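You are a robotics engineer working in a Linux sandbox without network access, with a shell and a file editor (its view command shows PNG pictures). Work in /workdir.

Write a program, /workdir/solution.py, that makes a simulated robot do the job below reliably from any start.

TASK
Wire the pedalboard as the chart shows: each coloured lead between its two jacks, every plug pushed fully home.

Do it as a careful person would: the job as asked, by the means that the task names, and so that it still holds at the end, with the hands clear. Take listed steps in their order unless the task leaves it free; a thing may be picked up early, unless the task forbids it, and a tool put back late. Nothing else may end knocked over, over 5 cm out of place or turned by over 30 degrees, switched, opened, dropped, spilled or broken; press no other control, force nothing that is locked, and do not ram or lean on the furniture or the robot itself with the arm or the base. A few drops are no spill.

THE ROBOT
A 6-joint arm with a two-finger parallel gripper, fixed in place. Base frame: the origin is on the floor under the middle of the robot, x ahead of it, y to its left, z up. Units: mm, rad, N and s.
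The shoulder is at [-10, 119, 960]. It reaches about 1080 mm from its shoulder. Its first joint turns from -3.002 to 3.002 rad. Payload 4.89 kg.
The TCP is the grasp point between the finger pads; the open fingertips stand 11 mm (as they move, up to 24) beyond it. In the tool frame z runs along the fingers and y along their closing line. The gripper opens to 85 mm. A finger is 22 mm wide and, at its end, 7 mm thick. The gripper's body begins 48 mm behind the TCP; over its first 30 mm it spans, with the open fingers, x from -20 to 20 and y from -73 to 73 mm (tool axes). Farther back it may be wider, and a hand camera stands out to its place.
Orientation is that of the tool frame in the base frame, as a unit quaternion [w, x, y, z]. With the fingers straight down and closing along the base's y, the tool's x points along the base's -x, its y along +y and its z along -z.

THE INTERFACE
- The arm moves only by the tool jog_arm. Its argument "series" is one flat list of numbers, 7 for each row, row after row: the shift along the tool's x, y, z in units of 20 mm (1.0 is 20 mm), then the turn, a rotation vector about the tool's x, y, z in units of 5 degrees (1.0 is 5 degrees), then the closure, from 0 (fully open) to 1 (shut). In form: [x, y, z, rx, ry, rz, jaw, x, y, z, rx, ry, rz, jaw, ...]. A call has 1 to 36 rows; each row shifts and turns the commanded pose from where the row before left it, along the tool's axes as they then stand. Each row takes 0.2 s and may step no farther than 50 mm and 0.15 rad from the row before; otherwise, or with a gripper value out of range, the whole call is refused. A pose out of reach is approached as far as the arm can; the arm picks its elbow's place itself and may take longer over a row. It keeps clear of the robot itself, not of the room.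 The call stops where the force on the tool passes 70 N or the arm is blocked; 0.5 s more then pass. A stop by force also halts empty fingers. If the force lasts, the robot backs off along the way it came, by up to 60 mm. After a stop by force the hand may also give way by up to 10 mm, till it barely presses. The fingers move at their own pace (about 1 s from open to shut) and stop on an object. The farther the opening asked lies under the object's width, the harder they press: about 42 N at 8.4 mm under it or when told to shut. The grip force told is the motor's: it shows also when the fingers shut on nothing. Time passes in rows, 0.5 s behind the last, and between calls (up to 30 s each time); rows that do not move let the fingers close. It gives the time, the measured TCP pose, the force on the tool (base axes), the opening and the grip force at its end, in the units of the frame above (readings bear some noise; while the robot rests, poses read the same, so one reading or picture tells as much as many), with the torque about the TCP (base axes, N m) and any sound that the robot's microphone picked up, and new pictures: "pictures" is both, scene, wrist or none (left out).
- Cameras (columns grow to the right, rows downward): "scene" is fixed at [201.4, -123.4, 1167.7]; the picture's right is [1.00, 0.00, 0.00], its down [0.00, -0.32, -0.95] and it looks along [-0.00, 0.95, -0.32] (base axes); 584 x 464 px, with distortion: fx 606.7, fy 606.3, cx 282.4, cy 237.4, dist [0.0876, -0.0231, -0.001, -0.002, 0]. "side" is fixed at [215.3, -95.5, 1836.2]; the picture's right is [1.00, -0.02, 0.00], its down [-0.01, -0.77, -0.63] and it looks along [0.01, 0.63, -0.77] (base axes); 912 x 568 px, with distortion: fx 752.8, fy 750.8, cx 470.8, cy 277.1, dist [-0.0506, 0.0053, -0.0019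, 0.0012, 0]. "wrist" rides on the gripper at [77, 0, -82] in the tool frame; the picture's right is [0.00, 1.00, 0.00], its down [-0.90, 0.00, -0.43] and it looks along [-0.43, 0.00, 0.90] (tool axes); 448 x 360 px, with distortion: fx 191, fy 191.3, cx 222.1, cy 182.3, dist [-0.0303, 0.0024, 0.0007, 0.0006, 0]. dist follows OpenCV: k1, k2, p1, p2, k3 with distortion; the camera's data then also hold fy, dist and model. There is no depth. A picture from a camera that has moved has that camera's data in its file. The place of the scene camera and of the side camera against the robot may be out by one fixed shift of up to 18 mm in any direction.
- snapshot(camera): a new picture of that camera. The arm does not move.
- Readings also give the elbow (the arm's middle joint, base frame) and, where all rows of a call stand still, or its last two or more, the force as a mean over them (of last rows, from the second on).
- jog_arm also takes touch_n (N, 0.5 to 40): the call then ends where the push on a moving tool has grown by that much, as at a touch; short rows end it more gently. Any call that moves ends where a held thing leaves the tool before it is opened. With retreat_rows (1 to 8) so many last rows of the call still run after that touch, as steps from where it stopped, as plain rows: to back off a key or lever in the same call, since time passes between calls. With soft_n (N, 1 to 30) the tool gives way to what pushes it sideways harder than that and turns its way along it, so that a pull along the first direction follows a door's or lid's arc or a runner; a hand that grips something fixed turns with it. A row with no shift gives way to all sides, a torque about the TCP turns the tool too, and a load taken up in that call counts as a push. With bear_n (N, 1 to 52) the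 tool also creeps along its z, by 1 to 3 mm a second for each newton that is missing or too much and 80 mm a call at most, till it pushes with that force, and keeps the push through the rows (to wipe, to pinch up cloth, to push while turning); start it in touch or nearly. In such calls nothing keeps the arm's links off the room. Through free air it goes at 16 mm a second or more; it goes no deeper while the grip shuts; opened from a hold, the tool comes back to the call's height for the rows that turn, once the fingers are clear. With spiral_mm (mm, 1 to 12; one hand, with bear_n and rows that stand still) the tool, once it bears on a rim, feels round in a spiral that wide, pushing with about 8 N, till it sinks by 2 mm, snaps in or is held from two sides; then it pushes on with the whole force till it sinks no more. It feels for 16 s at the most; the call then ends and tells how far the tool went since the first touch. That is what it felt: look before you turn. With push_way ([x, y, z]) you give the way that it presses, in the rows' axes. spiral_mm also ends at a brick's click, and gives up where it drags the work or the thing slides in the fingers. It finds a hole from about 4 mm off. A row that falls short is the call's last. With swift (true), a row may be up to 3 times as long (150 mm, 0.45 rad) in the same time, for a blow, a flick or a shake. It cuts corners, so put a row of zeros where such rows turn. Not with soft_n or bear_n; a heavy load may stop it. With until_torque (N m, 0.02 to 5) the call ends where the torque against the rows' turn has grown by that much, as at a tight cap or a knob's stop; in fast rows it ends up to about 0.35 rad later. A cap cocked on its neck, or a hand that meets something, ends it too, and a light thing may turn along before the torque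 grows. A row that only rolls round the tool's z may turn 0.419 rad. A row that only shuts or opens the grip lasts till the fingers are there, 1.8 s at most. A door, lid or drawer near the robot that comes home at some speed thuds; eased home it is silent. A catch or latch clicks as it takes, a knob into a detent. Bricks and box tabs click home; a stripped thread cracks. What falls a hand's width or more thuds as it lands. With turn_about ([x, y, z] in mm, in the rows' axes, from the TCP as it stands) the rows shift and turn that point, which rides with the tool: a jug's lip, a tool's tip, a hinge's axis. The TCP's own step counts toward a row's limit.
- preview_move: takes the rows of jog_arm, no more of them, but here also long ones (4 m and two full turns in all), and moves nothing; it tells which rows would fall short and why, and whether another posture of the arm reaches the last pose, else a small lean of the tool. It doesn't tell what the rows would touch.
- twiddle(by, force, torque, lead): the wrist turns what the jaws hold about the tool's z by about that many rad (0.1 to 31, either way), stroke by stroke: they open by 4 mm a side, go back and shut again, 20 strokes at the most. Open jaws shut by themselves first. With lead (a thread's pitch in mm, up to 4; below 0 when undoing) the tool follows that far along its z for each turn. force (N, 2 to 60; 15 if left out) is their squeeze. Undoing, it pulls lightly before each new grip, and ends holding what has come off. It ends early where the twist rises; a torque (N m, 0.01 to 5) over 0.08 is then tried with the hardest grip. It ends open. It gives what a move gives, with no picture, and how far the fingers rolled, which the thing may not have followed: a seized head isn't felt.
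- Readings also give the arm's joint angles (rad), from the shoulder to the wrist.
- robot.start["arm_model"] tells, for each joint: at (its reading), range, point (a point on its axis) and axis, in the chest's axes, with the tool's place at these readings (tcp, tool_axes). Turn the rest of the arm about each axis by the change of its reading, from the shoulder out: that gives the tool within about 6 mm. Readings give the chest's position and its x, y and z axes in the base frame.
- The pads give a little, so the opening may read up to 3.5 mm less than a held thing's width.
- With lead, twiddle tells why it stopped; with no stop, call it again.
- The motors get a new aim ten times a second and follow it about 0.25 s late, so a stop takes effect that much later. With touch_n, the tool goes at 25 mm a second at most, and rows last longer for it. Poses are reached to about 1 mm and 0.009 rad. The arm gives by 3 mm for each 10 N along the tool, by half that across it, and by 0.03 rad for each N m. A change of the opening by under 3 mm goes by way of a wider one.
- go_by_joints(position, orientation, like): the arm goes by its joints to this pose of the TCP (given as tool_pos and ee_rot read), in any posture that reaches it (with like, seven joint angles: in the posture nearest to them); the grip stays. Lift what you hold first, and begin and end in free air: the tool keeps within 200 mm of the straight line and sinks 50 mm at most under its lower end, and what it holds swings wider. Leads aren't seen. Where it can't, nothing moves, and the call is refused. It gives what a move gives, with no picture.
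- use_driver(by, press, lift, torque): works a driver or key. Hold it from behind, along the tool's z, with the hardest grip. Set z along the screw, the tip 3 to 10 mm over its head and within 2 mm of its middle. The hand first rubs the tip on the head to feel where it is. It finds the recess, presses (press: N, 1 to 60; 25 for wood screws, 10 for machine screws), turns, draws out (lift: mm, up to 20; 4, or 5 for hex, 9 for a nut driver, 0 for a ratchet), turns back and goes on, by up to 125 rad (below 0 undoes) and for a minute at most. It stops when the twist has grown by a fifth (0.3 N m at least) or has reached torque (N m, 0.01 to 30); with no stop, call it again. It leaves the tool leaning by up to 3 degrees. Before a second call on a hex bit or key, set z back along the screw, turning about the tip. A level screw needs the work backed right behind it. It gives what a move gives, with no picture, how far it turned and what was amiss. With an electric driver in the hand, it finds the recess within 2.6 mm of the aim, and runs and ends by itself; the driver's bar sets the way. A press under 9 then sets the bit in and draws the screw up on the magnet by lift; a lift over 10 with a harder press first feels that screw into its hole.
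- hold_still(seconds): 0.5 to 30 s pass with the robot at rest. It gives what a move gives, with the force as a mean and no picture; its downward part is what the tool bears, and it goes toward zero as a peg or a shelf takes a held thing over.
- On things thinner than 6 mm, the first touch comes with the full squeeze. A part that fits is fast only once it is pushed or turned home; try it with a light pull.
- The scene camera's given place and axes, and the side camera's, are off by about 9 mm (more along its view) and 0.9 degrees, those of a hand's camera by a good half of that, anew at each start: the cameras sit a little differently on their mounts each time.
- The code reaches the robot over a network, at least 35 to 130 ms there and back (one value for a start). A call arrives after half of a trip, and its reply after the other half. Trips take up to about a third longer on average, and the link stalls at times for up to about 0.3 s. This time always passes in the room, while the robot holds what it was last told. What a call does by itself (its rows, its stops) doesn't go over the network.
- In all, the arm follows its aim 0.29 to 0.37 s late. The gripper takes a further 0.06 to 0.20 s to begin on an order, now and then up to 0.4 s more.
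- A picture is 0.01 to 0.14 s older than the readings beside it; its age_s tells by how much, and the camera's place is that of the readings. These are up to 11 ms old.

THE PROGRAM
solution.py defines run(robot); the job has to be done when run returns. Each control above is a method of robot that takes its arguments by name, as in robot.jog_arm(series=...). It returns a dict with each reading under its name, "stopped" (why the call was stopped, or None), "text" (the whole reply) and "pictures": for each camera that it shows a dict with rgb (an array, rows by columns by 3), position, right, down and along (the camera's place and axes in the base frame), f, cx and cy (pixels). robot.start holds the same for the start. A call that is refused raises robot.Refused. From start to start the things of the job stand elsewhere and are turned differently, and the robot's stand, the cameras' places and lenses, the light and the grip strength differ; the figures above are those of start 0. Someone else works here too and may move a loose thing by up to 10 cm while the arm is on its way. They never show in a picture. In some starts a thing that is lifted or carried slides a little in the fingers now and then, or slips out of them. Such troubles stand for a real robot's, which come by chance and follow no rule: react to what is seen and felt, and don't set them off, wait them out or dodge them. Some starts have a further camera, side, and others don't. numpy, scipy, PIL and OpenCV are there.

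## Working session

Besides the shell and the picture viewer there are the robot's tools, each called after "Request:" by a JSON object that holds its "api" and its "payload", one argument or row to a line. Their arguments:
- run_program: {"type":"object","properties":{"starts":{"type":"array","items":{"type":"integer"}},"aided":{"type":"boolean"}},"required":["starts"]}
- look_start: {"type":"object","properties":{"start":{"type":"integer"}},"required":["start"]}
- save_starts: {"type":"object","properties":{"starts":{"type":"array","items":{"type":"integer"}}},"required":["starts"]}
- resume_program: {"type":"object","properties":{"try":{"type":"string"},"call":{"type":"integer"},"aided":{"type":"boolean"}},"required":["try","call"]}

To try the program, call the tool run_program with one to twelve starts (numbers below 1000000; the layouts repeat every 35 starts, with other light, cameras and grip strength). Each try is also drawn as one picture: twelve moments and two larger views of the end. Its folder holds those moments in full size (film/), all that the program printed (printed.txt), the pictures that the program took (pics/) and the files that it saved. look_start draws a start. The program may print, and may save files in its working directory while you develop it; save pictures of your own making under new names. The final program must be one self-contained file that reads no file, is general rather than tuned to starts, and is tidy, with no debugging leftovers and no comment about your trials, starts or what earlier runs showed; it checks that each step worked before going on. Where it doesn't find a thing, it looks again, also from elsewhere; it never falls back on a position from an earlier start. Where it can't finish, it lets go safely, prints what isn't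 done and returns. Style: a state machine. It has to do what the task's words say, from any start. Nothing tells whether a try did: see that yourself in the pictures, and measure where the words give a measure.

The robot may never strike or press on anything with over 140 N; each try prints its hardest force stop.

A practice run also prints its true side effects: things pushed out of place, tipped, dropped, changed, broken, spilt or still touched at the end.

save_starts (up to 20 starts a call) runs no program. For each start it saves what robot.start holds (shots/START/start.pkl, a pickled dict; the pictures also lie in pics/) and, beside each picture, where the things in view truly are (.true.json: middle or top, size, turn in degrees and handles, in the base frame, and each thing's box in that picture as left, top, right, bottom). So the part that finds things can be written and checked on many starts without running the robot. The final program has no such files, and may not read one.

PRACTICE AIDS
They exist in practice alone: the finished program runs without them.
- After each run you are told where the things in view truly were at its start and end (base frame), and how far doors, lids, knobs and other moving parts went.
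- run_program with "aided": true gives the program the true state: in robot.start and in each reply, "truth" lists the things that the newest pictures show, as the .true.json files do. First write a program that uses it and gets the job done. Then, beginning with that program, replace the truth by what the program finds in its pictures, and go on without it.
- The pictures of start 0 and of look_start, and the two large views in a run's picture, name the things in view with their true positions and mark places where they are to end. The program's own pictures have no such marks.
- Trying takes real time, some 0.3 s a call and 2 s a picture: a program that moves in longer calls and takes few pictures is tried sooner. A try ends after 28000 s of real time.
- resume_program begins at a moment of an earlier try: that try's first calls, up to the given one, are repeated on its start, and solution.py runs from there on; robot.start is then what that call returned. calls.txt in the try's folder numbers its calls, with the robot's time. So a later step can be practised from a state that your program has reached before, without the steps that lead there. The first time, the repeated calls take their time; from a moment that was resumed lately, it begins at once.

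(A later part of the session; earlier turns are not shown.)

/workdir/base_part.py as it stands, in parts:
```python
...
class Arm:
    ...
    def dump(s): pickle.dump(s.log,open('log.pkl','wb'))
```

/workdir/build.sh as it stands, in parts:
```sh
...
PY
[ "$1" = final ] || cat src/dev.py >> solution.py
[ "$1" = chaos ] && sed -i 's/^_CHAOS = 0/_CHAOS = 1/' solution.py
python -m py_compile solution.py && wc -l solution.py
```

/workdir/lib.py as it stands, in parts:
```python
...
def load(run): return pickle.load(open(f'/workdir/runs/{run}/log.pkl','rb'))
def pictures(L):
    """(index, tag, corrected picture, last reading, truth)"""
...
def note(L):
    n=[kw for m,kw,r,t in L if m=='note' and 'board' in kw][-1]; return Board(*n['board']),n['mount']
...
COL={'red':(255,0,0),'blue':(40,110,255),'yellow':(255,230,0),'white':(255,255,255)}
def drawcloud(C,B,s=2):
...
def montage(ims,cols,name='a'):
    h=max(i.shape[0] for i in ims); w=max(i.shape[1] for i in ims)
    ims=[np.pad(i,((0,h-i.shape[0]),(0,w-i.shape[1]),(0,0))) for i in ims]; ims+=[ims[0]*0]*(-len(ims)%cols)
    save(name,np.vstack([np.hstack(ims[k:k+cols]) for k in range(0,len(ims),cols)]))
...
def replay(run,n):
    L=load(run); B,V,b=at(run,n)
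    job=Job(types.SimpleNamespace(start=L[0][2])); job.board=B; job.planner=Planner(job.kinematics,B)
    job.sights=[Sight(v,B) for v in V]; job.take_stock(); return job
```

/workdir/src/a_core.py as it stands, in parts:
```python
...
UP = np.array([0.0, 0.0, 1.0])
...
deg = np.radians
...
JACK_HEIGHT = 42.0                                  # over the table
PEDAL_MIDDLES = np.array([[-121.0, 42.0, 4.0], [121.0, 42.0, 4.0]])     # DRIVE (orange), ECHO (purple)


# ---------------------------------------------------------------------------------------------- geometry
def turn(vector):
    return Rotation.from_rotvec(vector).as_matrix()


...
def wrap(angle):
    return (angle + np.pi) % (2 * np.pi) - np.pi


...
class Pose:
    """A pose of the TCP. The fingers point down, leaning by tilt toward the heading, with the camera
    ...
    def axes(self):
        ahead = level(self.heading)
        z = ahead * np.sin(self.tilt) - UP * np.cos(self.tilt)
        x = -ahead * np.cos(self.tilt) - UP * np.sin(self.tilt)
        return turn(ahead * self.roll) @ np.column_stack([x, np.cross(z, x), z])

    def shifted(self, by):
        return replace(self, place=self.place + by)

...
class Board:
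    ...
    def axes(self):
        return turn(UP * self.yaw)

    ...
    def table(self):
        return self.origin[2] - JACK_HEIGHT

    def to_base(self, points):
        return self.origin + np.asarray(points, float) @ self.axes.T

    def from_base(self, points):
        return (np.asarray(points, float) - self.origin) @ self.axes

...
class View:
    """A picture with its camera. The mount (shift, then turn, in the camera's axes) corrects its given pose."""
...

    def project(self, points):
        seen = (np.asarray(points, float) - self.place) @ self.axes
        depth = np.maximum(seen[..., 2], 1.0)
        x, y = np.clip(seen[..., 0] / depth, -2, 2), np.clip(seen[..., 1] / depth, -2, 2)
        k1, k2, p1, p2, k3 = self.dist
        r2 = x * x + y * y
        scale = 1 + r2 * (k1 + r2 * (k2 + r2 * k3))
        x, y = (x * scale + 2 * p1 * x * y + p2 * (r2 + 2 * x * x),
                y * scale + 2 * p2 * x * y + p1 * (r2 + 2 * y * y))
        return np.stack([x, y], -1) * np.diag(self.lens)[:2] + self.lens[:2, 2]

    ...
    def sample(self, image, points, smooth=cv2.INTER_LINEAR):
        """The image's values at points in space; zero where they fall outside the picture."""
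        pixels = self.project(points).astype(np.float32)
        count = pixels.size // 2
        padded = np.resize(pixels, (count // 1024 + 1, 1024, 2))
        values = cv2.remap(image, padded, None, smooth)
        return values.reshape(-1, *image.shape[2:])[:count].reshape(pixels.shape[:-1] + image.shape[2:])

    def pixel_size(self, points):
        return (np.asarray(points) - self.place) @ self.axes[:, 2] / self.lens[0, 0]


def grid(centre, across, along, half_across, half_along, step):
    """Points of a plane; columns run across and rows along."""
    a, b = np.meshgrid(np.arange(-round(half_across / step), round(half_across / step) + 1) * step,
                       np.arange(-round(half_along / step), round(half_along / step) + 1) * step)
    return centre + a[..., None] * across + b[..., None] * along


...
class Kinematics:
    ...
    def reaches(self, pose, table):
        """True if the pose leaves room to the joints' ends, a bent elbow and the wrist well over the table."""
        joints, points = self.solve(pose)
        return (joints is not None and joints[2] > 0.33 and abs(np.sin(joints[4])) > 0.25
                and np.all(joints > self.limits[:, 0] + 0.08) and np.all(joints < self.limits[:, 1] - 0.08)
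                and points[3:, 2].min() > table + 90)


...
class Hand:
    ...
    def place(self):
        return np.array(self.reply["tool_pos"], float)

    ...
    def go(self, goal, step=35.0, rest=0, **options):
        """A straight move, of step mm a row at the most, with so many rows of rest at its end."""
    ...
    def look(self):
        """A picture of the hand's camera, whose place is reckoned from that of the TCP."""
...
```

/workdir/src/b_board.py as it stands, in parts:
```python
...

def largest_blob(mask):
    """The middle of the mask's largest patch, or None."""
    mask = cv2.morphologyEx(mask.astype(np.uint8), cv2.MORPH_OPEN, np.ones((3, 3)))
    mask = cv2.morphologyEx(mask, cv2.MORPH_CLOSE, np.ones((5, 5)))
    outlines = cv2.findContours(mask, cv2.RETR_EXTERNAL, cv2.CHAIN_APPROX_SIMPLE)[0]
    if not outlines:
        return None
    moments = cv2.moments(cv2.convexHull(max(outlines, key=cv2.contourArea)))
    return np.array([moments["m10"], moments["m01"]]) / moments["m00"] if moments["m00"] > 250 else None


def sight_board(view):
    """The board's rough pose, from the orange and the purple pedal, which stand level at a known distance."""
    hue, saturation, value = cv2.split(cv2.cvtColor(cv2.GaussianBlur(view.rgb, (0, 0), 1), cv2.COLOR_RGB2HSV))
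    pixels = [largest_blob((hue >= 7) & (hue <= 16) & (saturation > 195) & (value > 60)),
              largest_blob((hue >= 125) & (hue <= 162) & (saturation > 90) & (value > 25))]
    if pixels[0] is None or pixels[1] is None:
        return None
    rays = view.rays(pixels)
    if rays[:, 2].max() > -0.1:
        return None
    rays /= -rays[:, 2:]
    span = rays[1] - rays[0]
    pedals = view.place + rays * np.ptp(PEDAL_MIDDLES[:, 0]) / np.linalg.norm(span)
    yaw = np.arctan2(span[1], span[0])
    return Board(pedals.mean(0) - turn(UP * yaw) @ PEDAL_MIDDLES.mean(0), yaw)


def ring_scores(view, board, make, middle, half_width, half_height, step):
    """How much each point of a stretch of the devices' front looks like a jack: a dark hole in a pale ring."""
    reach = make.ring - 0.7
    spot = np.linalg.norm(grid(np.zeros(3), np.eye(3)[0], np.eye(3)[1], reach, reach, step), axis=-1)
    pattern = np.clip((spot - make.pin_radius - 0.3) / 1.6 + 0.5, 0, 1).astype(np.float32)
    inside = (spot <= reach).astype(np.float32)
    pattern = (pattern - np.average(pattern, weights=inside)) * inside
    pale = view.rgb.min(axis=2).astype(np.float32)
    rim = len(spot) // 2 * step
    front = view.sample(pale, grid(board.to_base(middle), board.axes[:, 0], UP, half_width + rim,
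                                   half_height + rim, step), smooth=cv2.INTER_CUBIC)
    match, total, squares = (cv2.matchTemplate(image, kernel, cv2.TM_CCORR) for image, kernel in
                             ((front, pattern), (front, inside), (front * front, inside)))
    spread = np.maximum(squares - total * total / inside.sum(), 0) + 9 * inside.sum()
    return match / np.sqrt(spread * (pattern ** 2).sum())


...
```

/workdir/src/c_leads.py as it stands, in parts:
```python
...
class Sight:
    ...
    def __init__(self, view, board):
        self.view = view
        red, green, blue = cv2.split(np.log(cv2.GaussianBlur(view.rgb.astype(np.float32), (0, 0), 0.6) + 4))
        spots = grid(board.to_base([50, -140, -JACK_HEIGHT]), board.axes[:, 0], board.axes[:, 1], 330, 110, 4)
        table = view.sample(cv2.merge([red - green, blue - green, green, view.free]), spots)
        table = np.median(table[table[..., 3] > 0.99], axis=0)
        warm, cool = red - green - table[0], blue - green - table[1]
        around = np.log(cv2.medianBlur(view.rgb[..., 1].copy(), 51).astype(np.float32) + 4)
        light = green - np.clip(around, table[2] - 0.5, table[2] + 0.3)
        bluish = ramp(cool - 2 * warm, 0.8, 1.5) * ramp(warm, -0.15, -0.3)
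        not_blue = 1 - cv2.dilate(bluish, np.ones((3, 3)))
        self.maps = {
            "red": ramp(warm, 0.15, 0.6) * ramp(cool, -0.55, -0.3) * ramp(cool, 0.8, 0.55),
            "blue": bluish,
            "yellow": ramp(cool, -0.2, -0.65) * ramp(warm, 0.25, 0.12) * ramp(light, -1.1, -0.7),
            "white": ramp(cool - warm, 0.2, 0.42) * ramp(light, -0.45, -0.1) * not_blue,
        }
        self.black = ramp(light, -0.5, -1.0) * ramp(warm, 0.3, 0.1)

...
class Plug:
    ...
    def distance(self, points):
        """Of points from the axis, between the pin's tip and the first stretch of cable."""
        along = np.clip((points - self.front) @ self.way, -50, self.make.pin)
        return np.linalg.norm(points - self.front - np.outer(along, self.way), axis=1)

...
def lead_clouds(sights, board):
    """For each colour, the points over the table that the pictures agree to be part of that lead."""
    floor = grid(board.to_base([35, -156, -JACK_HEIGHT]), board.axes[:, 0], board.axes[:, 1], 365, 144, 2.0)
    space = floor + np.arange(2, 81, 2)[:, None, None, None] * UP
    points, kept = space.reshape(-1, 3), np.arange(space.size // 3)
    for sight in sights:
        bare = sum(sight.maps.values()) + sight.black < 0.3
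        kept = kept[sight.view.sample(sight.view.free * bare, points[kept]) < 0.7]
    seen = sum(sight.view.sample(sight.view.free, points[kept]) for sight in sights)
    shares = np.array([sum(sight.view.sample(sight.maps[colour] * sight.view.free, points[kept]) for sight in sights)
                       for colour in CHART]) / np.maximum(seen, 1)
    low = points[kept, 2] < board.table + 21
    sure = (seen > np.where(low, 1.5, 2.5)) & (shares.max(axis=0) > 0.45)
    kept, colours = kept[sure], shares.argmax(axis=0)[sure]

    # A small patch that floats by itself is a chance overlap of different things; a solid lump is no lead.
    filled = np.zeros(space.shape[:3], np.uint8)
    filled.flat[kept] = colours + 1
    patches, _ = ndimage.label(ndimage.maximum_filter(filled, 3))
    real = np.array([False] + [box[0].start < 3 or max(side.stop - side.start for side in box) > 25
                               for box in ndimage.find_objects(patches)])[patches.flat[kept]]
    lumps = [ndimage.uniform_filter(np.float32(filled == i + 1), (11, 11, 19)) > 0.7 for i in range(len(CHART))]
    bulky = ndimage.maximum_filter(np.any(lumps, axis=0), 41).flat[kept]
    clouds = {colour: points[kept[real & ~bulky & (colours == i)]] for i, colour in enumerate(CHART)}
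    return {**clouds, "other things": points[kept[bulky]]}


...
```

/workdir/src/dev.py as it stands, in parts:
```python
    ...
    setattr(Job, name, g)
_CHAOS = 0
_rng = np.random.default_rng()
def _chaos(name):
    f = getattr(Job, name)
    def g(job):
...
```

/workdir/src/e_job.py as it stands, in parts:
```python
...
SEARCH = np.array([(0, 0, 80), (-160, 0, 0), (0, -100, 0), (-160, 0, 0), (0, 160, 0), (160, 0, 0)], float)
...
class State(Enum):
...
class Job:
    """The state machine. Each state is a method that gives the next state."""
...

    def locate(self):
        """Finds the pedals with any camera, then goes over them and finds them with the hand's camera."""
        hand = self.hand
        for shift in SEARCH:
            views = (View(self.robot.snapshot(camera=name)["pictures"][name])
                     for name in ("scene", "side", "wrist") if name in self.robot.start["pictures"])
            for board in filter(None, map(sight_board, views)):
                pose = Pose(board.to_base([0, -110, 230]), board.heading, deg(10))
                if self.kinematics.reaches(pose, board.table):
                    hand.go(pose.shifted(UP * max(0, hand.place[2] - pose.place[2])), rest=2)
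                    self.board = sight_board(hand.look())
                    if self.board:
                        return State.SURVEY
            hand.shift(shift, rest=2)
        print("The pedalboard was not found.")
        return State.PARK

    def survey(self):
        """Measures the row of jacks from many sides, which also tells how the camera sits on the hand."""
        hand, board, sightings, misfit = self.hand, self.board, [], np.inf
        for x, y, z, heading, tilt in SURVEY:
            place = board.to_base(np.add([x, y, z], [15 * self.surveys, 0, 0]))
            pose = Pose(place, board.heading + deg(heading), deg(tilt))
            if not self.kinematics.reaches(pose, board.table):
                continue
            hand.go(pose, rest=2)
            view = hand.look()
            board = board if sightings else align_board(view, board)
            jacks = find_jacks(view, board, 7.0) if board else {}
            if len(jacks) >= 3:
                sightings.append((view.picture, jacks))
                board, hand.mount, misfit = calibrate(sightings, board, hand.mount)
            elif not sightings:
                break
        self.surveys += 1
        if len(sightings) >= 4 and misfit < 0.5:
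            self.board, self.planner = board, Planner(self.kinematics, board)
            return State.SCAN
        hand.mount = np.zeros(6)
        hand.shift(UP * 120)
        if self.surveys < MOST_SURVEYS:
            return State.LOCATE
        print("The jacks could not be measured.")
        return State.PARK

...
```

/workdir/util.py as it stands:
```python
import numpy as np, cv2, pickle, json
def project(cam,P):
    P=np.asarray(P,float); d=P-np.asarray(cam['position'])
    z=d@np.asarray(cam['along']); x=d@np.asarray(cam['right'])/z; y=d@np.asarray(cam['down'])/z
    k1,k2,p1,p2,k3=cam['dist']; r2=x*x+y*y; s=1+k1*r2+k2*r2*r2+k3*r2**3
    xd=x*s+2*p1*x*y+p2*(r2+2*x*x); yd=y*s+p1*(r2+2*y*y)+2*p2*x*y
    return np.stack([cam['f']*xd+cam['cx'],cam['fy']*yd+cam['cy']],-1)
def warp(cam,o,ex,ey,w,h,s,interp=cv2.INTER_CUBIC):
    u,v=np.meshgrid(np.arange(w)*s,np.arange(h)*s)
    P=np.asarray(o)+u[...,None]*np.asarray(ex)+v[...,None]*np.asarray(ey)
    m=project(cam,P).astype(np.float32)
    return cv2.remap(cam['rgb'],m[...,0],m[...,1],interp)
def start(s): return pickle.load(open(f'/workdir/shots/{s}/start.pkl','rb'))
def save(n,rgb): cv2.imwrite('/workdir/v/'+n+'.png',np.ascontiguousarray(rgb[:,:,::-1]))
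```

View /workdir/v/a.png

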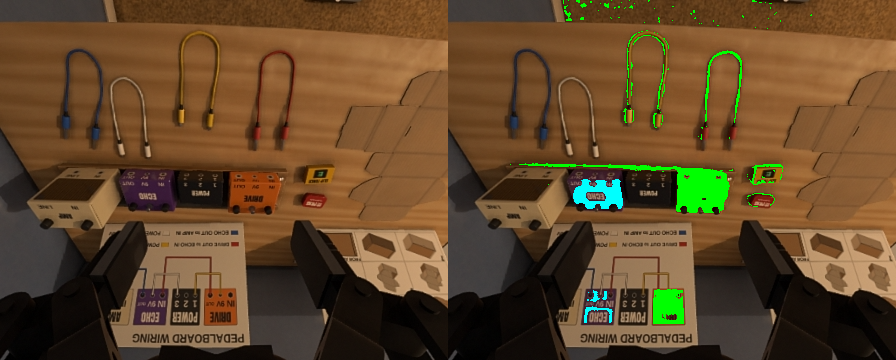

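Request:
{"api": "save_starts", "payload": {
  "starts": [200,201,202,203,204,205,206,207,208,209,210,211,212,213,214,215,216,217,218,219]
}}

```text
shots/200: start.pkl, pics/000_scene.true.json, pics/000_wrist.true.json, pics/000_side.true.json
shots/201: start.pkl, pics/000_scene.true.json, pics/000_wrist.true.json, pics/000_side.true.json
shots/202: start.pkl, pics/000_scene.true.json, pics/000_wrist.true.json, pics/000_side.true.json
shots/203: start.pkl, pics/000_scene.true.json, pics/000_wrist.true.json, pics/000_side.true.json
shots/204: start.pkl, pics/000_scene.true.json, pics/000_wrist.true.json, pics/000_side.true.json
shots/205: start.pkl, pics/000_scene.true.json, pics/000_wrist.true.json, pics/000_side.true.json
shots/206: start.pkl, pics/000_scene.true.json, pics/000_wrist.true.json, pics/000_side.true.json
shots/207: start.pkl, pics/000_scene.true.json, pics/000_wrist.true.json, pics/000_side.true.json
shots/208: start.pkl, pics/000_scene.true.json, pics/000_wrist.true.json, pics/000_side.true.json
shots/209: start.pkl, pics/000_scene.true.json, pics/000_wrist.true.json, pics/000_side.true.json
shots/210: start.pkl, pics/000_scene.true.json, pics/000_wrist.true.json, pics/000_side.true.json
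shots/211: start.pkl, pics/000_scene.true.json, pics/000_wrist.true.json, pics/000_side.true.json
shots/212: start.pkl, pics/000_scene.true.json, pics/000_wrist.true.json, pics/000_side.true.json
shots/213: start.pkl, pics/000_scene.true.json, pics/000_wrist.true.json, pics/000_side.true.json
shots/214: start.pkl, pics/000_scene.true.json, pics/000_wrist.true.json, pics/000_side.true.json
shots/215: start.pkl, pics/000_scene.true.json, pics/000_wrist.true.json, pics/000_side.true.json
shots/216: start.pkl, pics/000_scene.true.json, pics/000_wrist.true.json, pics/000_side.true.json
shots/217: start.pkl, pics/000_scene.true.json, pics/000_wrist.true.json, pics/000_side.true.json
shots/218: start.pkl, pics/000_scene.true.json, pics/000_wrist.true.json, pics/000_side.true.json
shots/219: start.pkl, pics/000_scene.true.json, pics/000_wrist.true.json, pics/000_side.true.json
```

Request:
{"api": "save_starts", "payload": {
  "starts": [220,221,222,223,224,225,226,227,228,229,230,231,232,233,234,235,236,237,238,239]
}}

```text
shots/220: start.pkl, pics/000_scene.true.json, pics/000_wrist.true.json, pics/000_side.true.json
shots/221: start.pkl, pics/000_scene.true.json, pics/000_wrist.true.json, pics/000_side.true.json
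shots/222: start.pkl, pics/000_scene.true.json, pics/000_wrist.true.json, pics/000_side.true.json
shots/223: start.pkl, pics/000_scene.true.json, pics/000_wrist.true.json, pics/000_side.true.json
shots/224: start.pkl, pics/000_scene.true.json, pics/000_wrist.true.json, pics/000_side.true.json
shots/225: start.pkl, pics/000_scene.true.json, pics/000_wrist.true.json, pics/000_side.true.json
shots/226: start.pkl, pics/000_scene.true.json, pics/000_wrist.true.json, pics/000_side.true.json
shots/227: start.pkl, pics/000_scene.true.json, pics/000_wrist.true.json, pics/000_side.true.json
shots/228: start.pkl, pics/000_scene.true.json, pics/000_wrist.true.json, pics/000_side.true.json
shots/229: start.pkl, pics/000_scene.true.json, pics/000_wrist.true.json, pics/000_side.true.json
shots/230: start.pkl, pics/000_scene.true.json, pics/000_wrist.true.json, pics/000_side.true.json
shots/231: start.pkl, pics/000_scene.true.json, pics/000_wrist.true.json, pics/000_side.true.json
shots/232: start.pkl, pics/000_scene.true.json, pics/000_wrist.true.json, pics/000_side.true.json
shots/233: start.pkl, pics/000_scene.true.json, pics/000_wrist.true.json, pics/000_side.true.json
shots/234: start.pkl, pics/000_scene.true.json, pics/000_wrist.true.json, pics/000_side.true.json
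shots/235: start.pkl, pics/000_scene.true.json, pics/000_wrist.true.json, pics/000_side.true.json
shots/236: start.pkl, pics/000_scene.true.json, pics/000_wrist.true.json, pics/000_side.true.json
shots/237: start.pkl, pics/000_scene.true.json, pics/000_wrist.true.json, pics/000_side.true.json
shots/238: start.pkl, pics/000_scene.true.json, pics/000_wrist.true.json, pics/000_side.true.json
shots/239: start.pkl, pics/000_scene.true.json, pics/000_wrist.true.json, pics/000_side.true.json
```

```bash
cd /workdir && python - <<'E'
import pickle,numpy as np
b=pickle.load(open('boards.pkl','rb')); print(type(b), list(b.items())[:3] if isinstance(b,dict) else b[:3])
E
```

```text
<class 'dict'> [(0, (array([ 84.70536758, 723.21941997, 782.        ]), 0.7853981633974483)), (1, (array([485.93019948, 513.12400908, 782.        ]), 0)), (2, (array([479.47124687, 561.10657659, 782.        ]), 0))]
```

```bash
cd /workdir && cat > t18.py <<'E'
from lib import *
import json,glob
TB={}
for run in sorted(os.listdir('runs')):
    if run[:3]<'010' or not os.path.exists(f'runs/{run}/log.pkl'): continue
    try: TB[int(run.split('start')[1])%35]=note(load(run))[0]
    except Exception: pass
TB[33]=TB[34]
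for f in glob.glob('shots/4/pics/*.true.json'):
    J=json.load(open(f)); J=J if isinstance(J,list) else J.get('things',J)
    for t in J:
        if t['name']=='tuner box':
            yaw=deg(t['yaw']-5); TB[4]=Board(np.r_[t['centre'][:2],782]-turn(UP*yaw)@[-286,10,0],yaw)
print(sorted(set(range(35))-set(TB)))
S=[]
for d in sorted(os.listdir('shots'),key=int):
    st=pickle.load(open(f'shots/{d}/start.pkl','rb'))
    for c,p in st['pictures'].items(): S.append((d,c,p,(TB[int(d)%35].origin,TB[int(d)%35].yaw)))
for run in sorted(os.listdir('runs')):
    if run[:3]<'010' or not os.path.exists(f'runs/{run}/log.pkl'): continue
    B=TB[int(run.split('start')[1])%35]
    for x in [x for x in pictures(load(run)) if x[1]=='locate']: S.append((run,'over',x[2],(B.origin,B.yaw)))
pickle.dump(S,open('rough2.pkl','wb'))
rows=[]
for d,c,p,b in S:
    B=Board(*b); v=View(p); r,g,bl=cv2.split(np.log(cv2.GaussianBlur(v.rgb.astype(np.float32),(0,0),1)+4)); F=cv2.merge([r-g,bl-g,g,v.free])
    def at(ctr,a,b,ha,hb):
        s=v.sample(F,grid(B.to_base(ctr),B.axes[:,a],B.axes[:,b],ha,hb,3)); s=s[s[...,3]>.99]; return np.median(s,0)[:3] if len(s)>20 else np.full(3,np.nan)
    if c=='over': rows.append(np.r_[at([50,-140,-42],0,1,300,100),at([-121,30,25],0,1,35,20),at([-121,0,10],0,2,45,10),at([121,30,25],0,1,35,20),at([121,0,10],0,2,45,10),at([0,-9,-31],0,2,150,3)])
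R=np.array(rows); print('table',np.nanpercentile(R[:,:3],[0,50,100],0).T)
for k,n in enumerate(['orange top','orange front','purple top','purple front','edge']): print(n,np.nanpercentile(R[:,3*k+3:3*k+6]-R[:,:3],[0,50,100],0).T.round(2).tolist())
print(R[np.argmin(R[:,1]),:3])
E
python t18.py
```

```text
[]Traceback (most recent call last):
  File "/workdir/t18.py", line 22, in <module>
    for x in [x for x in pictures(load(run)) if x[1]=='locate']: S.append((run,'over',x[2],(B.origin,B.yaw)))
                         ~~~~~~~~^^^^^^^^^^^
  File "/workdir/lib.py", line 9, in pictures
    p0=L[0][2]['pictures']['wrist']; ax=lambda p:np.column_stack([p['right'],p['down'],p['along']])
       ~~~~~~~~~~~~~~~~~~~^^^^^^^^^
KeyError: 'wrist'
```

```bash
cd /workdir && rm runs/015_start73/log.pkl && python t18.py
```

```text
[]
table [[ 0.21  0.28  0.42]
 [-0.62 -0.52 -0.44]
 [ 4.24  4.53  4.73]]
orange top [[0.39, 0.41, 0.42], [-0.8, -0.69, -0.57], [-0.24, -0.2, -0.12]]
orange front [[0.3, 0.39, 0.45], [-0.86, -0.59, -0.34], [-0.36, -0.28, -0.12]]
purple top [[0.17, 0.21, 0.26], [1.03, 1.12, 1.2], [-0.98, -0.9, -0.78]]
purple front [[0.07, 0.11, 0.2], [0.59, 0.75, 0.97], [-0.86, -0.68, -0.59]]
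edge [[0.01, 0.04, 0.1], [-0.26, -0.1, -0.02], [-0.61, -0.39, -0.18]]
[ 0.42 -0.62  4.41]
```

```bash
cd /workdir && python - <<'E'
def sub(f,a,b):
    s=open(f).read(); assert s.count(a)==1,(f,a,s.count(a)); open(f,'w').write(s.replace(a,b))
A,Bd,C,D,J='src/a_core.py','src/b_board.py','src/c_leads.py','src/d_plan.py','src/e_job.py'
sub(A,'''    def project(self, points):''','''    def tints(self, blur):
        """Logarithms of red over green (warmth), blue over green (coolness) and green, for each pixel."""
        red, green, blue = cv2.split(np.log(cv2.GaussianBlur(self.rgb.astype(np.float32), (0, 0), blur) + 4))
        return red - green, blue - green, green

    def project(self, points):''')
sub(C,'''        red, green, blue = cv2.split(np.log(cv2.GaussianBlur(view.rgb.astype(np.float32), (0, 0), 0.6) + 4))
''','''        warm, cool, green = view.tints(0.6)
''')
sub(C,"cv2.merge([red - green, blue - green, green, view.free])","cv2.merge([warm, cool, green, view.free])")
sub(C,"warm, cool = red - green - table[0], blue - green - table[1]","warm, cool = warm - table[0], cool - table[1]")
s=open(Bd).read()
i=s.index('    """The board\'s rough pose'); j=s.index('    if pixels[0] is None')
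s=s[:i]+'''    """The board's rough pose, from the orange and the purple pedal, which stand level at a known distance.
    Their colours are judged against the wood of the table."""
    warm, cool, green = view.tints(1.0)
    wood = (warm > 0.05) & (warm < 0.62) & (cool > -0.85) & (cool < -0.25)
    if not wood.any():
        return None
    wood &= green >= np.median(green[wood])
    warm, cool, light = (tint - np.median(tint[wood]) for tint in (warm, cool, green))
    pixels = [largest_blob((warm > 0.22) & (cool < -0.3)), largest_blob((warm > -0.04) & (cool > 0.6) & (light > -1.8))]
'''+s[j:]
open(Bd,'w').write(s)
E
cat > t19.py <<'E'
from lib import *
from collections import defaultdict
S=pickle.load(open('rough2.pkl','rb')); rng=np.random.default_rng(0)
for cast in (0,0.07):
    R=defaultdict(list); bad=[]
    for d,c,p,b in S:
        B=Board(*b); g=np.exp(rng.normal(0,cast,3)+rng.normal(0,2*cast)); e=sight_board(View({**p,'rgb':np.clip(p['rgb']*g,0,255).astype(np.uint8)}))
        x=np.full(4,np.nan) if e is None else np.r_[B.from_base(e.origin),np.degrees(wrap(e.yaw-B.yaw))]; R[c].append(x)
        if (c!='wrist' and e is None) or np.abs(x[:3]).max()>(22 if c=='over' else 90): bad.append(f'{d}{c}{x.round()}'.replace(' ',''))
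    for c,x in R.items():
        x=np.array(x); print(cast,c,len(x),'none',np.isnan(x[:,0]).sum(),'median',np.nanmedian(x,0).round(),'90%',np.nanpercentile(np.abs(x),90,0).round())
    print(' '.join(bad).replace('nan','').replace('.',','))
E
python t19.py
```

```text
0 scene 75 none 0 median [-18.  -6.  16.   1.] 90% [40. 46. 46.  2.]
0 wrist 75 none 33 median [ 1. 10. -2.  2.] 90% [61. 36. 67. 12.]
0 side 75 none 0 median [-12.   1.  20.   1.] 90% [54. 29. 52.  2.]
0 over 43 none 0 median [ 2. -4.  3.  1.] 90% [ 8. 10. 11.  1.]
30side[90,53,-53,8,] 33wrist[-120,-36,68,-4,] 200scene[87,190,327,-41,] 203wrist[-263,56,198,-86,] 219side[-124,-27,120,3,] 224wrist[73,52,-130,5,] 231scene[-331,-51,419,62,] 231wrist[-113,68,191,68,]
0.07 scene 75 none 0 median [-18.  -6.  18.   1.] 90% [45. 47. 52.  2.]
0.07 wrist 75 none 33 median [ 1. 11. -1.  2.] 90% [78. 45. 68. 14.]
0.07 side 75 none 0 median [-14.   2.  20.   1.] 90% [53. 33. 55.  2.]
0.07 over 43 none 0 median [ 2. -5.  2.  1.] 90% [ 7.  9. 10.  1.]
29scene[158,135,-93,11,] 30side[102,65,-60,8,] 33wrist[-119,-36,68,-4,] 200scene[88,190,328,-41,] 203wrist[-264,56,198,-86,] 211wrist[-155,145,149,-65,] 219side[-543,-253,496,44,] 224wrist[81,63,-142,4,] 228scene[-101,3,85,-0,] 231scene[-331,-51,419,62,] 231wrist[-114,68,191,68,]
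```

```bash
cd /workdir && python - <<'E'
def sub(f,a,b):
    s=open(f).read(); assert s.count(a)==1,(f,a,s.count(a)); open(f,'w').write(s.replace(a,b))
A,Bd,C,D,J='src/a_core.py','src/b_board.py','src/c_leads.py','src/d_plan.py','src/e_job.py'
s=open(Bd).read()
i=s.index('def largest_blob'); j=s.index('def ring_scores')
s=s[:i]+'''def largest_blob(mask):
    """The column, row and width (the root of its area) of the mask's largest patch; zeros if there is none."""
    mask = cv2.morphologyEx(mask.astype(np.uint8), cv2.MORPH_OPEN, np.ones((3, 3)))
    mask = cv2.morphologyEx(mask, cv2.MORPH_CLOSE, np.ones((5, 5)))
    outlines = cv2.findContours(mask, cv2.RETR_EXTERNAL, cv2.CHAIN_APPROX_SIMPLE)[0]
    if not outlines:
        return np.zeros(3)
    moments = cv2.moments(cv2.convexHull(max(outlines, key=cv2.contourArea)))
    area = max(moments["m00"], 1)
    return np.array([moments["m10"] / area, moments["m01"] / area, np.sqrt(area)])


def sight_board(view):
    """The board's rough pose, from the orange and the purple pedal, which stand level at a known distance.
    Their colours are judged against the table's wood. None unless both show at about their size."""
    warm, cool, green = view.tints(1.0)
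    wood = (warm > 0.05) & (warm < 0.62) & (cool > -0.85) & (cool < -0.25)
    if not wood.any():
        return None
    wood &= green >= np.median(green[wood])
    warm, cool, light = (tint - np.median(tint[wood]) for tint in (warm, cool, green))
    blobs = np.array([largest_blob((warm > 0.22) & (cool < -0.3)),
                      largest_blob((warm > -0.04) & (cool > 0.6) & (light > -1.8))])
    rays = view.rays(blobs[:, :2])
    if blobs[:, 2].min() < 15 or rays[:, 2].max() > -0.1:
        return None
    rays /= -rays[:, 2:]
    span = rays[1] - rays[0]
    pedals = view.place + rays * np.ptp(PEDAL_MIDDLES[:, 0]) / np.linalg.norm(span)
    widths = blobs[:, 2] * view.pixel_size(pedals)
    view.widths = widths
    yaw = np.arctan2(span[1], span[0])
    return Board(pedals.mean(0) - turn(UP * yaw) @ PEDAL_MIDDLES.mean(0), yaw)


'''+s[j:]
open(Bd,'w').write(s)
E
cat > t20.py <<'E'
from lib import *
from collections import defaultdict
S=pickle.load(open('rough2.pkl','rb')); rng=np.random.default_rng(0); G=defaultdict(list); bad=[]
for cast in (0,0.07):
    for d,c,p,b in S:
        B=Board(*b); g=np.exp(rng.normal(0,cast,3)+rng.normal(0,2*cast)); v=View({**p,'rgb':np.clip(p['rgb']*g,0,255).astype(np.uint8)}); e=sight_board(v)
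        if e is None: continue
        if np.abs(B.from_base(e.origin)).max()>90: bad.append(f'{d}{c}{v.widths.round().astype(int)}e{np.linalg.norm(e.origin-B.origin):.0f}')
        else: G[c].append(v.widths)
for c,w in G.items(): print(c,np.percentile(w,[0,3,50,97,100],0).T.round().tolist())
print(' '.join(bad))
E
python t20.py
```

```text
scene [[89.0, 92.0, 103.0, 113.0, 133.0], [75.0, 83.0, 95.0, 107.0, 113.0]]
side [[83.0, 86.0, 103.0, 110.0, 112.0], [75.0, 82.0, 97.0, 109.0, 116.0]]
wrist [[34.0, 53.0, 106.0, 128.0, 130.0], [49.0, 49.0, 109.0, 131.0, 136.0]]
over [[101.0, 102.0, 105.0, 107.0, 108.0], [102.0, 102.0, 104.0, 105.0, 106.0]]
30side[67 95]e117 33wrist[35 64]e142 200scene[39 64]e388 203wrist[53 43]e334 219side[107  74]e175 224wrist[ 54 117]e159 231scene[59 45]e537 231wrist[55 42]e232 29scene[213 114]e228 30side[70 94]e135 33wrist[34 64]e142 200scene[38 64]e389 203wrist[52 43]e335 211wrist[73 57]e260 219side[51 34]e778 224wrist[ 61 119]e175 228scene[107  83]e132 231scene[59 45]e536 231wrist[55 42]e232
```

```bash
cd /workdir && python - <<'E'
def sub(f,a,b):
    s=open(f).read(); assert s.count(a)==1,(f,a,s.count(a)); open(f,'w').write(s.replace(a,b))
A,Bd,C,D,J='src/a_core.py','src/b_board.py','src/c_leads.py','src/d_plan.py','src/e_job.py'
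sub(Bd,'''    view.widths = widths
''','''    if widths.min() < 0.75 * PEDAL_WIDTH or widths.max() > 1.35 * PEDAL_WIDTH:
        return None
''')
sub(A,'''# DRIVE (orange), ECHO (purple)
''','''# DRIVE (orange), ECHO (purple)
PEDAL_WIDTH = 104.0                                 # the root of the area that one shows
''')
s=open(J).read()
i=s.index('    def locate(self):'); j=s.index('    def survey(self):')
s=s[:i]+'''    def locate(self):
        """Finds the pedals with any camera, then goes over them and makes sure with the hand's camera."""
        for shift in SEARCH:
            views = (View(self.robot.snapshot(camera=name)["pictures"][name])
                     for name in ("scene", "side", "wrist") if name in self.robot.start["pictures"])
            for board in filter(None, map(sight_board, views)):
                self.board = self.confirm(board)
                if self.board:
                    return State.SURVEY
            self.hand.shift(shift, rest=2, touch_n=10)
        print("The pedalboard was not found.")
        return State.PARK

    def confirm(self, board):
        """The board's pose as seen from well above it, once two looks from different places agree; else None."""
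        hand, last = self.hand, None
        for x in (-70, 70, -70, 70):
            pose = Pose(board.to_base([x, -110, 230]), board.heading, deg(10))
            pose = pose.shifted(UP * max(0, self.robot.start["tool_pos"][2] - pose.place[2]))
            arrived = self.kinematics.reaches(pose, board.table) and hand.go(pose, rest=2, touch_n=10)
            board = sight_board(hand.look()) if arrived else None
            if board is None or last and np.linalg.norm(board.origin - last.origin) < 20:
                return board
            last = board
        return None

'''+s[j:]
open(J,'w').write(s)
sub(J,'''            hand.go(pose, rest=2)
            view = hand.look()
''','''            if not hand.go(pose, rest=2, **({} if len(sightings) >= 2 else {"touch_n": 10})):
                break
            view = hand.look()
''')
sub(J,'''        """Measures the row of jacks from many sides, which also tells how the camera sits on the hand."""''',
'''        """Measures the row of jacks from many sides, which also tells how the camera sits on the hand.
        Until it has seen the jacks twice, the hand stops at a light touch."""''')
sub('src/dev.py',"_CHAOS = 0\n","_CHAOS = 0\n_ONLY = 0\nif _ONLY: Job.choose = lambda job: State.DONE\n")
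s=open('build.sh').read()
s=s.replace('python -m py_compile','[ "$1" = look ] && sed -i "s/^_ONLY = 0/_ONLY = 1/" solution.py\npython -m py_compile'); open('build.sh','w').write(s)
E
python t19.py | grep -v median; ./build.sh look; ./an.sh 018 | cut -c1-200
```

```text
6side[] 26scene[] 30side[] 200scene[] 219side[] 231scene[]
26scene[] 29scene[] 30side[] 200scene[] 219side[] 228scene[-101,3,85,-0,] 231scene[]
1342 solution.py
== 018_start108
[189] S6+2   | w(-0,-109,5,h16,p0) -> ECHO 9V t20 o17 c42 | G16.7 FAIL
[218] S6+2   | w(1,-109,5,h16,p0) -> ECHO 9V t26 o22 c81 | G22.4 FAIL
== 018_start64
== 018_start65
[37] S7+0 y(-20,-104,6,h12,p0) y(38,-92,6,h13,p0) w(98,-61,6,h-5,p0) w(158,-68,6,h-6,p0) b(180,-176,7,h19,p0) b(236,-157,7,h19,p0) r(-105,-114,7,h-39,p0)  | r(-105,-114,7,h-39,p0) -> [-180 -105 -35] t
[71] S6+0   | y(-20,-104,6,h13,p0) -> DRIVE 9V t20 o22 c0 | G10.8 [-0.1 0 0.8] | E3 P2 13.5 snap
[110] S5+1 y(35,-84,6,h-55,p0)  | y(35,-84,6,h-55,p0) -> POWER 1 t20 o22 c0 | G11.0 [-0.4 0 -0.1] | E6 P2 13.5 snap
[154] S4+2   | w(98,-61,6,h-6,p0) -> POWER 3 t20 o22 c0 | G11.0 [-0.1 0 -0.4] | E4 P2 11.5 snap
[194] S3+3 w(159,-66,6,h-38,p0)  | w(159,-66,6,h-38,p0) -> ECHO 9V t20 o22 c0 | G10.8 [0.5 0 -0.2] | E3 P2 12.5 snap
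[232] S2+4   | b(180,-176,7,h20,p0) -> ECHO OUT t20 o25 c0 | G14.0 [1.2 0 -0.7] | E2 P2 31 snap
[271] S1+5 b(256,-125,7,h-59,p0)  | b(256,-125,7,h-59,p0) -> AMP IN t20 roll -10 o25 c0 | G14.1 [-1 0 1.1] | E2 P2 32 snap
[309] S0+6   | scan
[327] S0+6   | scan
[345] S0+6   | r(-188,-187,2,h-8,p0) -> [-0 -150 -35] t0 o16 c0 | G3.0 [0 0 -0.2]
[376] S2+6 r(-93,-102,7,h25,p0) r(-54,-107,7,h50,p0)  | r(-54,-107,7,h50,p0) -> ECHO IN t8 o20 c92 slide [-10 -11] | G14.1 [1.4 0 3.7] | E2 P2 31 snap
[417] S1+7 r(-90,-102,7,h62,p0)  | y(-32,-14,42,h0,p0) -> POWER 1 t20 o20 c0 | G10.9 [-0.2 0 0.7] P4 13.3 NOSNAP
== 018_start66
[304] S5+3 w(139,-72,6,h-31,p0)  | w(139,-72,6,h-31,p0) -> ECHO 9V t20 o22 c0 | G10.6 [0.2 0 0.6] | E12 P2 10.2 snap
[508] S1+7 r(10,-153,7,h-72,p0)  | r(10,-153,7,h-72,p0) -> ECHO IN t38 o25 c101 slide [5 -14] | G14.0 [1 0 0.4] | E4 P2 30.4 snap
== 018_start67
[218] S4+2 w(177,-56,6,h21,p0)  | w(117,-69,6,h18,p0) -> POWER 3 t20 o22 c0 | G10.6 [-2.8 0 0.6] | E4 P2 10.5 snap
[261] S3+3 w(157,-68,6,h-36,p0)  | w(157,-68,6,h-36,p0) -> ECHO 9V t20 o22 c0 | G10.8 [0.2 0 -0.1] | E8 P2 10.4 snap
[308] S2+4   | scan
[326] S2+4   | scan
[344] S2+4   | b(248,-219,2,h-3,p0) -> [190 -150 -35] t0 o16 c0 | G3.1 [2 0 -0.3]
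== 018_start68

== 018_start69
[147] S7+1 y(34,-102,6,h-59,p0)  | y(34,-102,6,h-59,p0) -> POWER 1 t20 o22 c0 | G10.7 [0.7 0 0.5] | E20 P2 12.5 snap
== 018_start70
```

Request:
{"api": "run_program", "payload": {
  "starts": [68,200,231,219]
}}

```text
start 68: the program ran to its end; ended at 79 s after 39 calls; force stops 0; side effects: none; picture: runs/021_start68/film.png
truly, at the start (base frame, mm): red patch lead middle [391.0, 476.0, 743.0]; red plug middle [357.0, 573.0, 747.0], turned 3.0 degrees; red plug middle [417.0, 576.0, 747.0], turned 3.0 degrees; blue patch lead middle [758.0, 482.0, 743.0]; blue plug middle [769.0, 585.0, 747.0], turned -23.0 degrees; blue plug middle [824.0, 561.0, 747.0], turned -23.0 degrees; yellow power lead middle [537.0, 451.0, 743.0]; yellow plug middle [517.0, 542.0, 745.0], turned -7.0 degrees; yellow plug middle [577.0, 535.0, 745.0], turned -6.0 degrees; white power lead middle [684.0, 526.0, 743.0]; white plug middle [660.0, 617.0, 745.0], turned -4.0 degrees; white plug middle [720.0, 613.0, 745.0], turned -4.0 degrees; brown mailer right front ear middle [108.0, 467.0, 741.0], turned to -0.0 degrees (shut 90.0, open 0.0); brown mailer right inner wall middle [196.0, 551.0, 741.0], turned to -0.0 degrees (shut 90.0, open 0.0); brown mailer right wall top middle [160.0, 551.0, 741.0], turned to -0.0 degrees (shut 90.0, open 0.0); brown mailer right outer wall middle [123.0, 551.0, 741.0], turned to -0.0 degrees (shut 90.0, open 0.0)
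truly, at the end (base frame, mm): red patch lead middle [391.0, 476.0, 743.0]; red plug middle [357.0, 573.0, 747.0], turned 3.0 degrees; red plug middle [417.0, 576.0, 747.0], turned 3.0 degrees; blue patch lead middle [758.0, 482.0, 743.0]; blue plug middle [769.0, 585.0, 747.0], turned -23.0 degrees; blue plug middle [824.0, 561.0, 747.0], turned -23.0 degrees; yellow power lead middle [537.0, 451.0, 743.0]; yellow plug middle [517.0, 542.0, 745.0], turned -7.0 degrees; yellow plug middle [577.0, 535.0, 745.0], turned -6.0 degrees; white power lead middle [684.0, 526.0, 743.0]; white plug middle [660.0, 617.0, 745.0], turned -4.0 degrees; white plug middle [720.0, 613.0, 745.0], turned -4.0 degrees
truly, parts that move: brown mailer right front ear turns from 90 (shut) to 0 (open) degrees: -0 at the start, -0 to -0 on the way, -0 at the end; brown mailer right inner wall turns from 90 (shut) to 0 (open) degrees: -0 at the start, -0 to -0 on the way, -0 at the end; brown mailer right wall top turns from 90 (shut) to 0 (open) degrees: -0 at the start, -0 to -0 on the way, -0 at the end; brown mailer right outer wall turns from 90 (shut) to 0 (open) degrees: -0 at the start, -0 to -0 on the way, -0 at the end
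moves 0 snaps 0

start 200: the program ran to its end; ended at 69 s after 40 calls; force stops 0; side effects: none; picture: runs/021_start200/film.png
truly, at the start (base frame, mm): red patch lead middle [18.0, 453.0, 743.0]; red plug middle [-42.0, 538.0, 747.0], turned 18.0 degrees; red plug middle [15.0, 556.0, 747.0], turned 18.0 degrees; blue patch lead middle [345.0, 798.0, 743.0]; blue plug middle [246.0, 830.0, 747.0], turned 55.0 degrees; blue plug middle [281.0, 879.0, 747.0], turned 55.0 degrees; yellow power lead middle [67.0, 588.0, 743.0]; yellow plug middle [-13.0, 636.0, 745.0], turned 41.0 degrees; yellow plug middle [32.0, 675.0, 745.0], turned 41.0 degrees; white power lead middle [229.0, 708.0, 743.0]; white plug middle [155.0, 766.0, 745.0], turned 33.0 degrees; white plug middle [206.0, 799.0, 745.0], turned 33.0 degrees; tuner box middle [-188.0, 542.0, 748.0], turned 50.0 degrees; plectrum tin middle [-259.0, 591.0, 748.0], turned 38.0 degrees; brown mailer right inner wall middle [-145.0, 422.0, 741.0], turned to -0.0 degrees (shut 90.0, open 0.0); wiring chart middle [-143.0, 962.0, 873.0], turned 38.0 degrees
truly, at the end (base frame, mm): red patch lead middle [18.0, 453.0, 743.0]; red plug middle [-42.0, 538.0, 747.0], turned 18.0 degrees; red plug middle [15.0, 556.0, 747.0], turned 18.0 degrees; blue patch lead middle [345.0, 798.0, 743.0]; blue plug middle [246.0, 830.0, 747.0], turned 55.0 degrees; blue plug middle [281.0, 879.0, 747.0], turned 55.0 degrees; yellow power lead middle [67.0, 588.0, 743.0]; yellow plug middle [-13.0, 636.0, 745.0], turned 41.0 degrees; yellow plug middle [32.0, 675.0, 745.0], turned 41.0 degrees; white power lead middle [229.0, 708.0, 743.0]; white plug middle [155.0, 766.0, 745.0], turned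 33.0 degrees; white plug middle [206.0, 799.0, 745.0], turned 33.0 degrees
truly, parts that move: brown mailer right inner wall turns from 90 (shut) to 0 (open) degrees: -0 at the start, -0 to -0 on the way, -0 at the end; brown mailer right wall top turns from 90 (shut) to 0 (open) degrees: -0 at the start, -0 to -0 on the way, -0 at the end; brown mailer right outer wall turns from 90 (shut) to 0 (open) degrees: -0 at the start, -0 to -0 on the way, -0 at the end
moves 0 snaps 0

start 231: the program ran to its end; ended at 74 s after 40 calls; force stops 0; side effects: none; picture: runs/021_start231/film.png
truly, at the start (base frame, mm): red patch lead middle [313.0, 437.0, 743.0]; red plug middle [329.0, 539.0, 747.0], turned -26.0 degrees; red plug middle [383.0, 513.0, 747.0], turned -26.0 degrees; blue patch lead middle [824.0, 428.0, 743.0]; blue plug middle [783.0, 524.0, 747.0], turned 6.0 degrees; blue plug middle [843.0, 530.0, 747.0], turned 6.0 degrees; yellow power lead middle [576.0, 495.0, 743.0]; yellow plug middle [588.0, 559.0, 745.0], turned 1.0 degrees; yellow plug middle [648.0, 560.0, 745.0], turned 1.0 degrees; white power lead middle [604.0, 376.0, 743.0]; white plug middle [585.0, 466.0, 746.0], turned -7.0 degrees; white plug middle [643.0, 461.0, 745.0], turned -6.0 degrees; tuner box middle [250.0, 616.0, 748.0], turned 5.0 degrees; brown mailer right inner wall middle [196.0, 501.0, 741.0], turned to -0.0 degrees (shut 90.0, open 0.0); brown mailer right wall top middle [160.0, 501.0, 741.0], turned to -0.0 degrees (shut 90.0, open 0.0); plectrum tin middle [235.0, 701.0, 748.0], turned -7.0 degrees
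truly, at the end (base frame, mm): red patch lead middle [313.0, 437.0, 743.0]; red plug middle [329.0, 539.0, 747.0], turned -26.0 degrees; red plug middle [383.0, 513.0, 747.0], turned -26.0 degrees; blue patch lead middle [824.0, 428.0, 743.0]; blue plug middle [783.0, 524.0, 747.0], turned 6.0 degrees; blue plug middle [843.0, 530.0, 747.0], turned 6.0 degrees; yellow power lead middle [576.0, 495.0, 743.0]; yellow plug middle [588.0, 559.0, 745.0], turned 1.0 degrees; yellow plug middle [648.0, 560.0, 745.0], turned 1.0 degrees; white power lead middle [604.0, 376.0, 743.0]; white plug middle [585.0, 466.0, 746.0], turned -7.0 degrees; white plug middle [643.0, 461.0, 745.0], turned -6.0 degrees
truly, parts that move: brown mailer right inner wall turns from 90 (shut) to 0 (open) degrees: -0 at the start, -0 to -0 on the way, -0 at the end; brown mailer right wall top turns from 90 (shut) to 0 (open) degrees: -0 at the start, -0 to -0 on the way, -0 at the end; brown mailer right outer wall turns from 90 (shut) to 0 (open) degrees: -0 at the start, -0 to -0 on the way, -0 at the end
moves 0 snaps 0

start 219: the program ran to its end; ended at 85 s after 39 calls; force stops 0; side effects: none; picture: runs/021_start219/film.png
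truly, at the start (base frame, mm): red patch lead middle [95.0, 592.0, 743.0]; red plug middle [2.0, 636.0, 747.0], turned 48.0 degrees; red plug middle [42.0, 680.0, 747.0], turned 48.0 degrees; blue patch lead middle [331.0, 821.0, 743.0]; blue plug middle [257.0, 894.0, 747.0], turned 28.0 degrees; blue plug middle [310.0, 922.0, 747.0], turned 28.0 degrees; yellow power lead middle [212.0, 677.0, 743.0]; yellow plug middle [119.0, 677.0, 745.0], turned 71.0 degrees; yellow plug middle [138.0, 734.0, 745.0], turned 71.0 degrees; white power lead middle [279.0, 727.0, 743.0]; white plug middle [200.0, 777.0, 745.0], turned 40.0 degrees; white plug middle [246.0, 815.0, 745.0], turned 40.0 degrees
truly, at the end (base frame, mm): red patch lead middle [95.0, 592.0, 743.0]; red plug middle [2.0, 636.0, 747.0], turned 48.0 degrees; red plug middle [42.0, 680.0, 747.0], turned 48.0 degrees; blue patch lead middle [331.0, 821.0, 743.0]; blue plug middle [257.0, 894.0, 747.0], turned 28.0 degrees; blue plug middle [310.0, 922.0, 747.0], turned 28.0 degrees; yellow power lead middle [212.0, 677.0, 743.0]; yellow plug middle [119.0, 677.0, 745.0], turned 71.0 degrees; yellow plug middle [138.0, 734.0, 745.0], turned 71.0 degrees; white power lead middle [279.0, 727.0, 743.0]; white plug middle [200.0, 777.0, 745.0], turned 40.0 degrees; white plug middle [246.0, 815.0, 745.0], turned 40.0 degrees
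truly, parts that move: brown mailer right inner wall turns from 90 (shut) to 0 (open) degrees: -0 at the start, -0 to -0 on the way, -0 at the end; brown mailer right wall top turns from 90 (shut) to 0 (open) degrees: -0 at the start, -0 to -0 on the way, -0 at the end; brown mailer right outer wall turns from 90 (shut) to 0 (open) degrees: -0 at the start, -0 to -0 on the way, -0 at the end
moves 0 snaps 0
```

```bash
cd /workdir && export OMP_NUM_THREADS=1 OPENBLAS_NUM_THREADS=1; cat > t21.py <<'E'
from lib import *
import lib,sys
ims=[]; COL['other things']=(200,0,200)
for run,n,c in eval(sys.argv[1]):
    job=replay(run,n); B=job.board
    print(run,{k:len(p) for k,p in job.clouds.items()})
    ims.append(drawcloud(job.clouds,B,1))
montage(ims,2)
E
python t21.py "[('018_start65',37,'red'),('018_start65',71,'red'),('018_start67',308,'blue'),('018_start67',326,'blue')]"; grep -m3 "scan>" runs/018_start67/trace.txt | cut -c1-220
```

```text
018_start65 {'yellow': 1634, 'white': 1519, 'blue': 3091, 'red': 2395, 'other things': 3370}
018_start65 {'yellow': 1593, 'white': 1531, 'blue': 3000, 'red': 894, 'other things': 5979}
018_start67 {'yellow': 713, 'white': 539, 'blue': 1522, 'red': 2537, 'other things': 5964}
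018_start67 {'yellow': 1341, 'white': 845, 'blue': 1415, 'red': 3074, 'other things': 6515}
[37] scan>choose y(-46,-122,6,h3,p0) y(14,-121,6,h3,p0) w(117,-69,6,h18,p0) w(175,-52,6,h17,p0) b(200,-138,7,h-25,p0) b(255,-163,7,h-25,p0) r(-192,-86,7,h-2,p0) r(-132,-87,7,h-1,p0) 
[71] scan>choose y(-46,-122,6,h3,p0) y(14,-121,6,h3,p0) w(117,-69,6,h18,p0) w(175,-52,6,h17,p0) b(200,-138,7,h-25,p0) b(255,-163,7,h-25,p0) r(-243,-87,7,h2,p0) r(-135,-85,7,h-20,p0) 
[105] scan>choose y(-46,-122,6,h3,p0) y(14,-121,6,h3,p0) w(117,-69,6,h18,p0) w(174,-52,6,h18,p0) b(200,-138,7,h-25,p0) b(255,-163,7,h-25,p0) r(-242,-86,7,h10,p0) r(-184,-86,7,h3,p0) 
```

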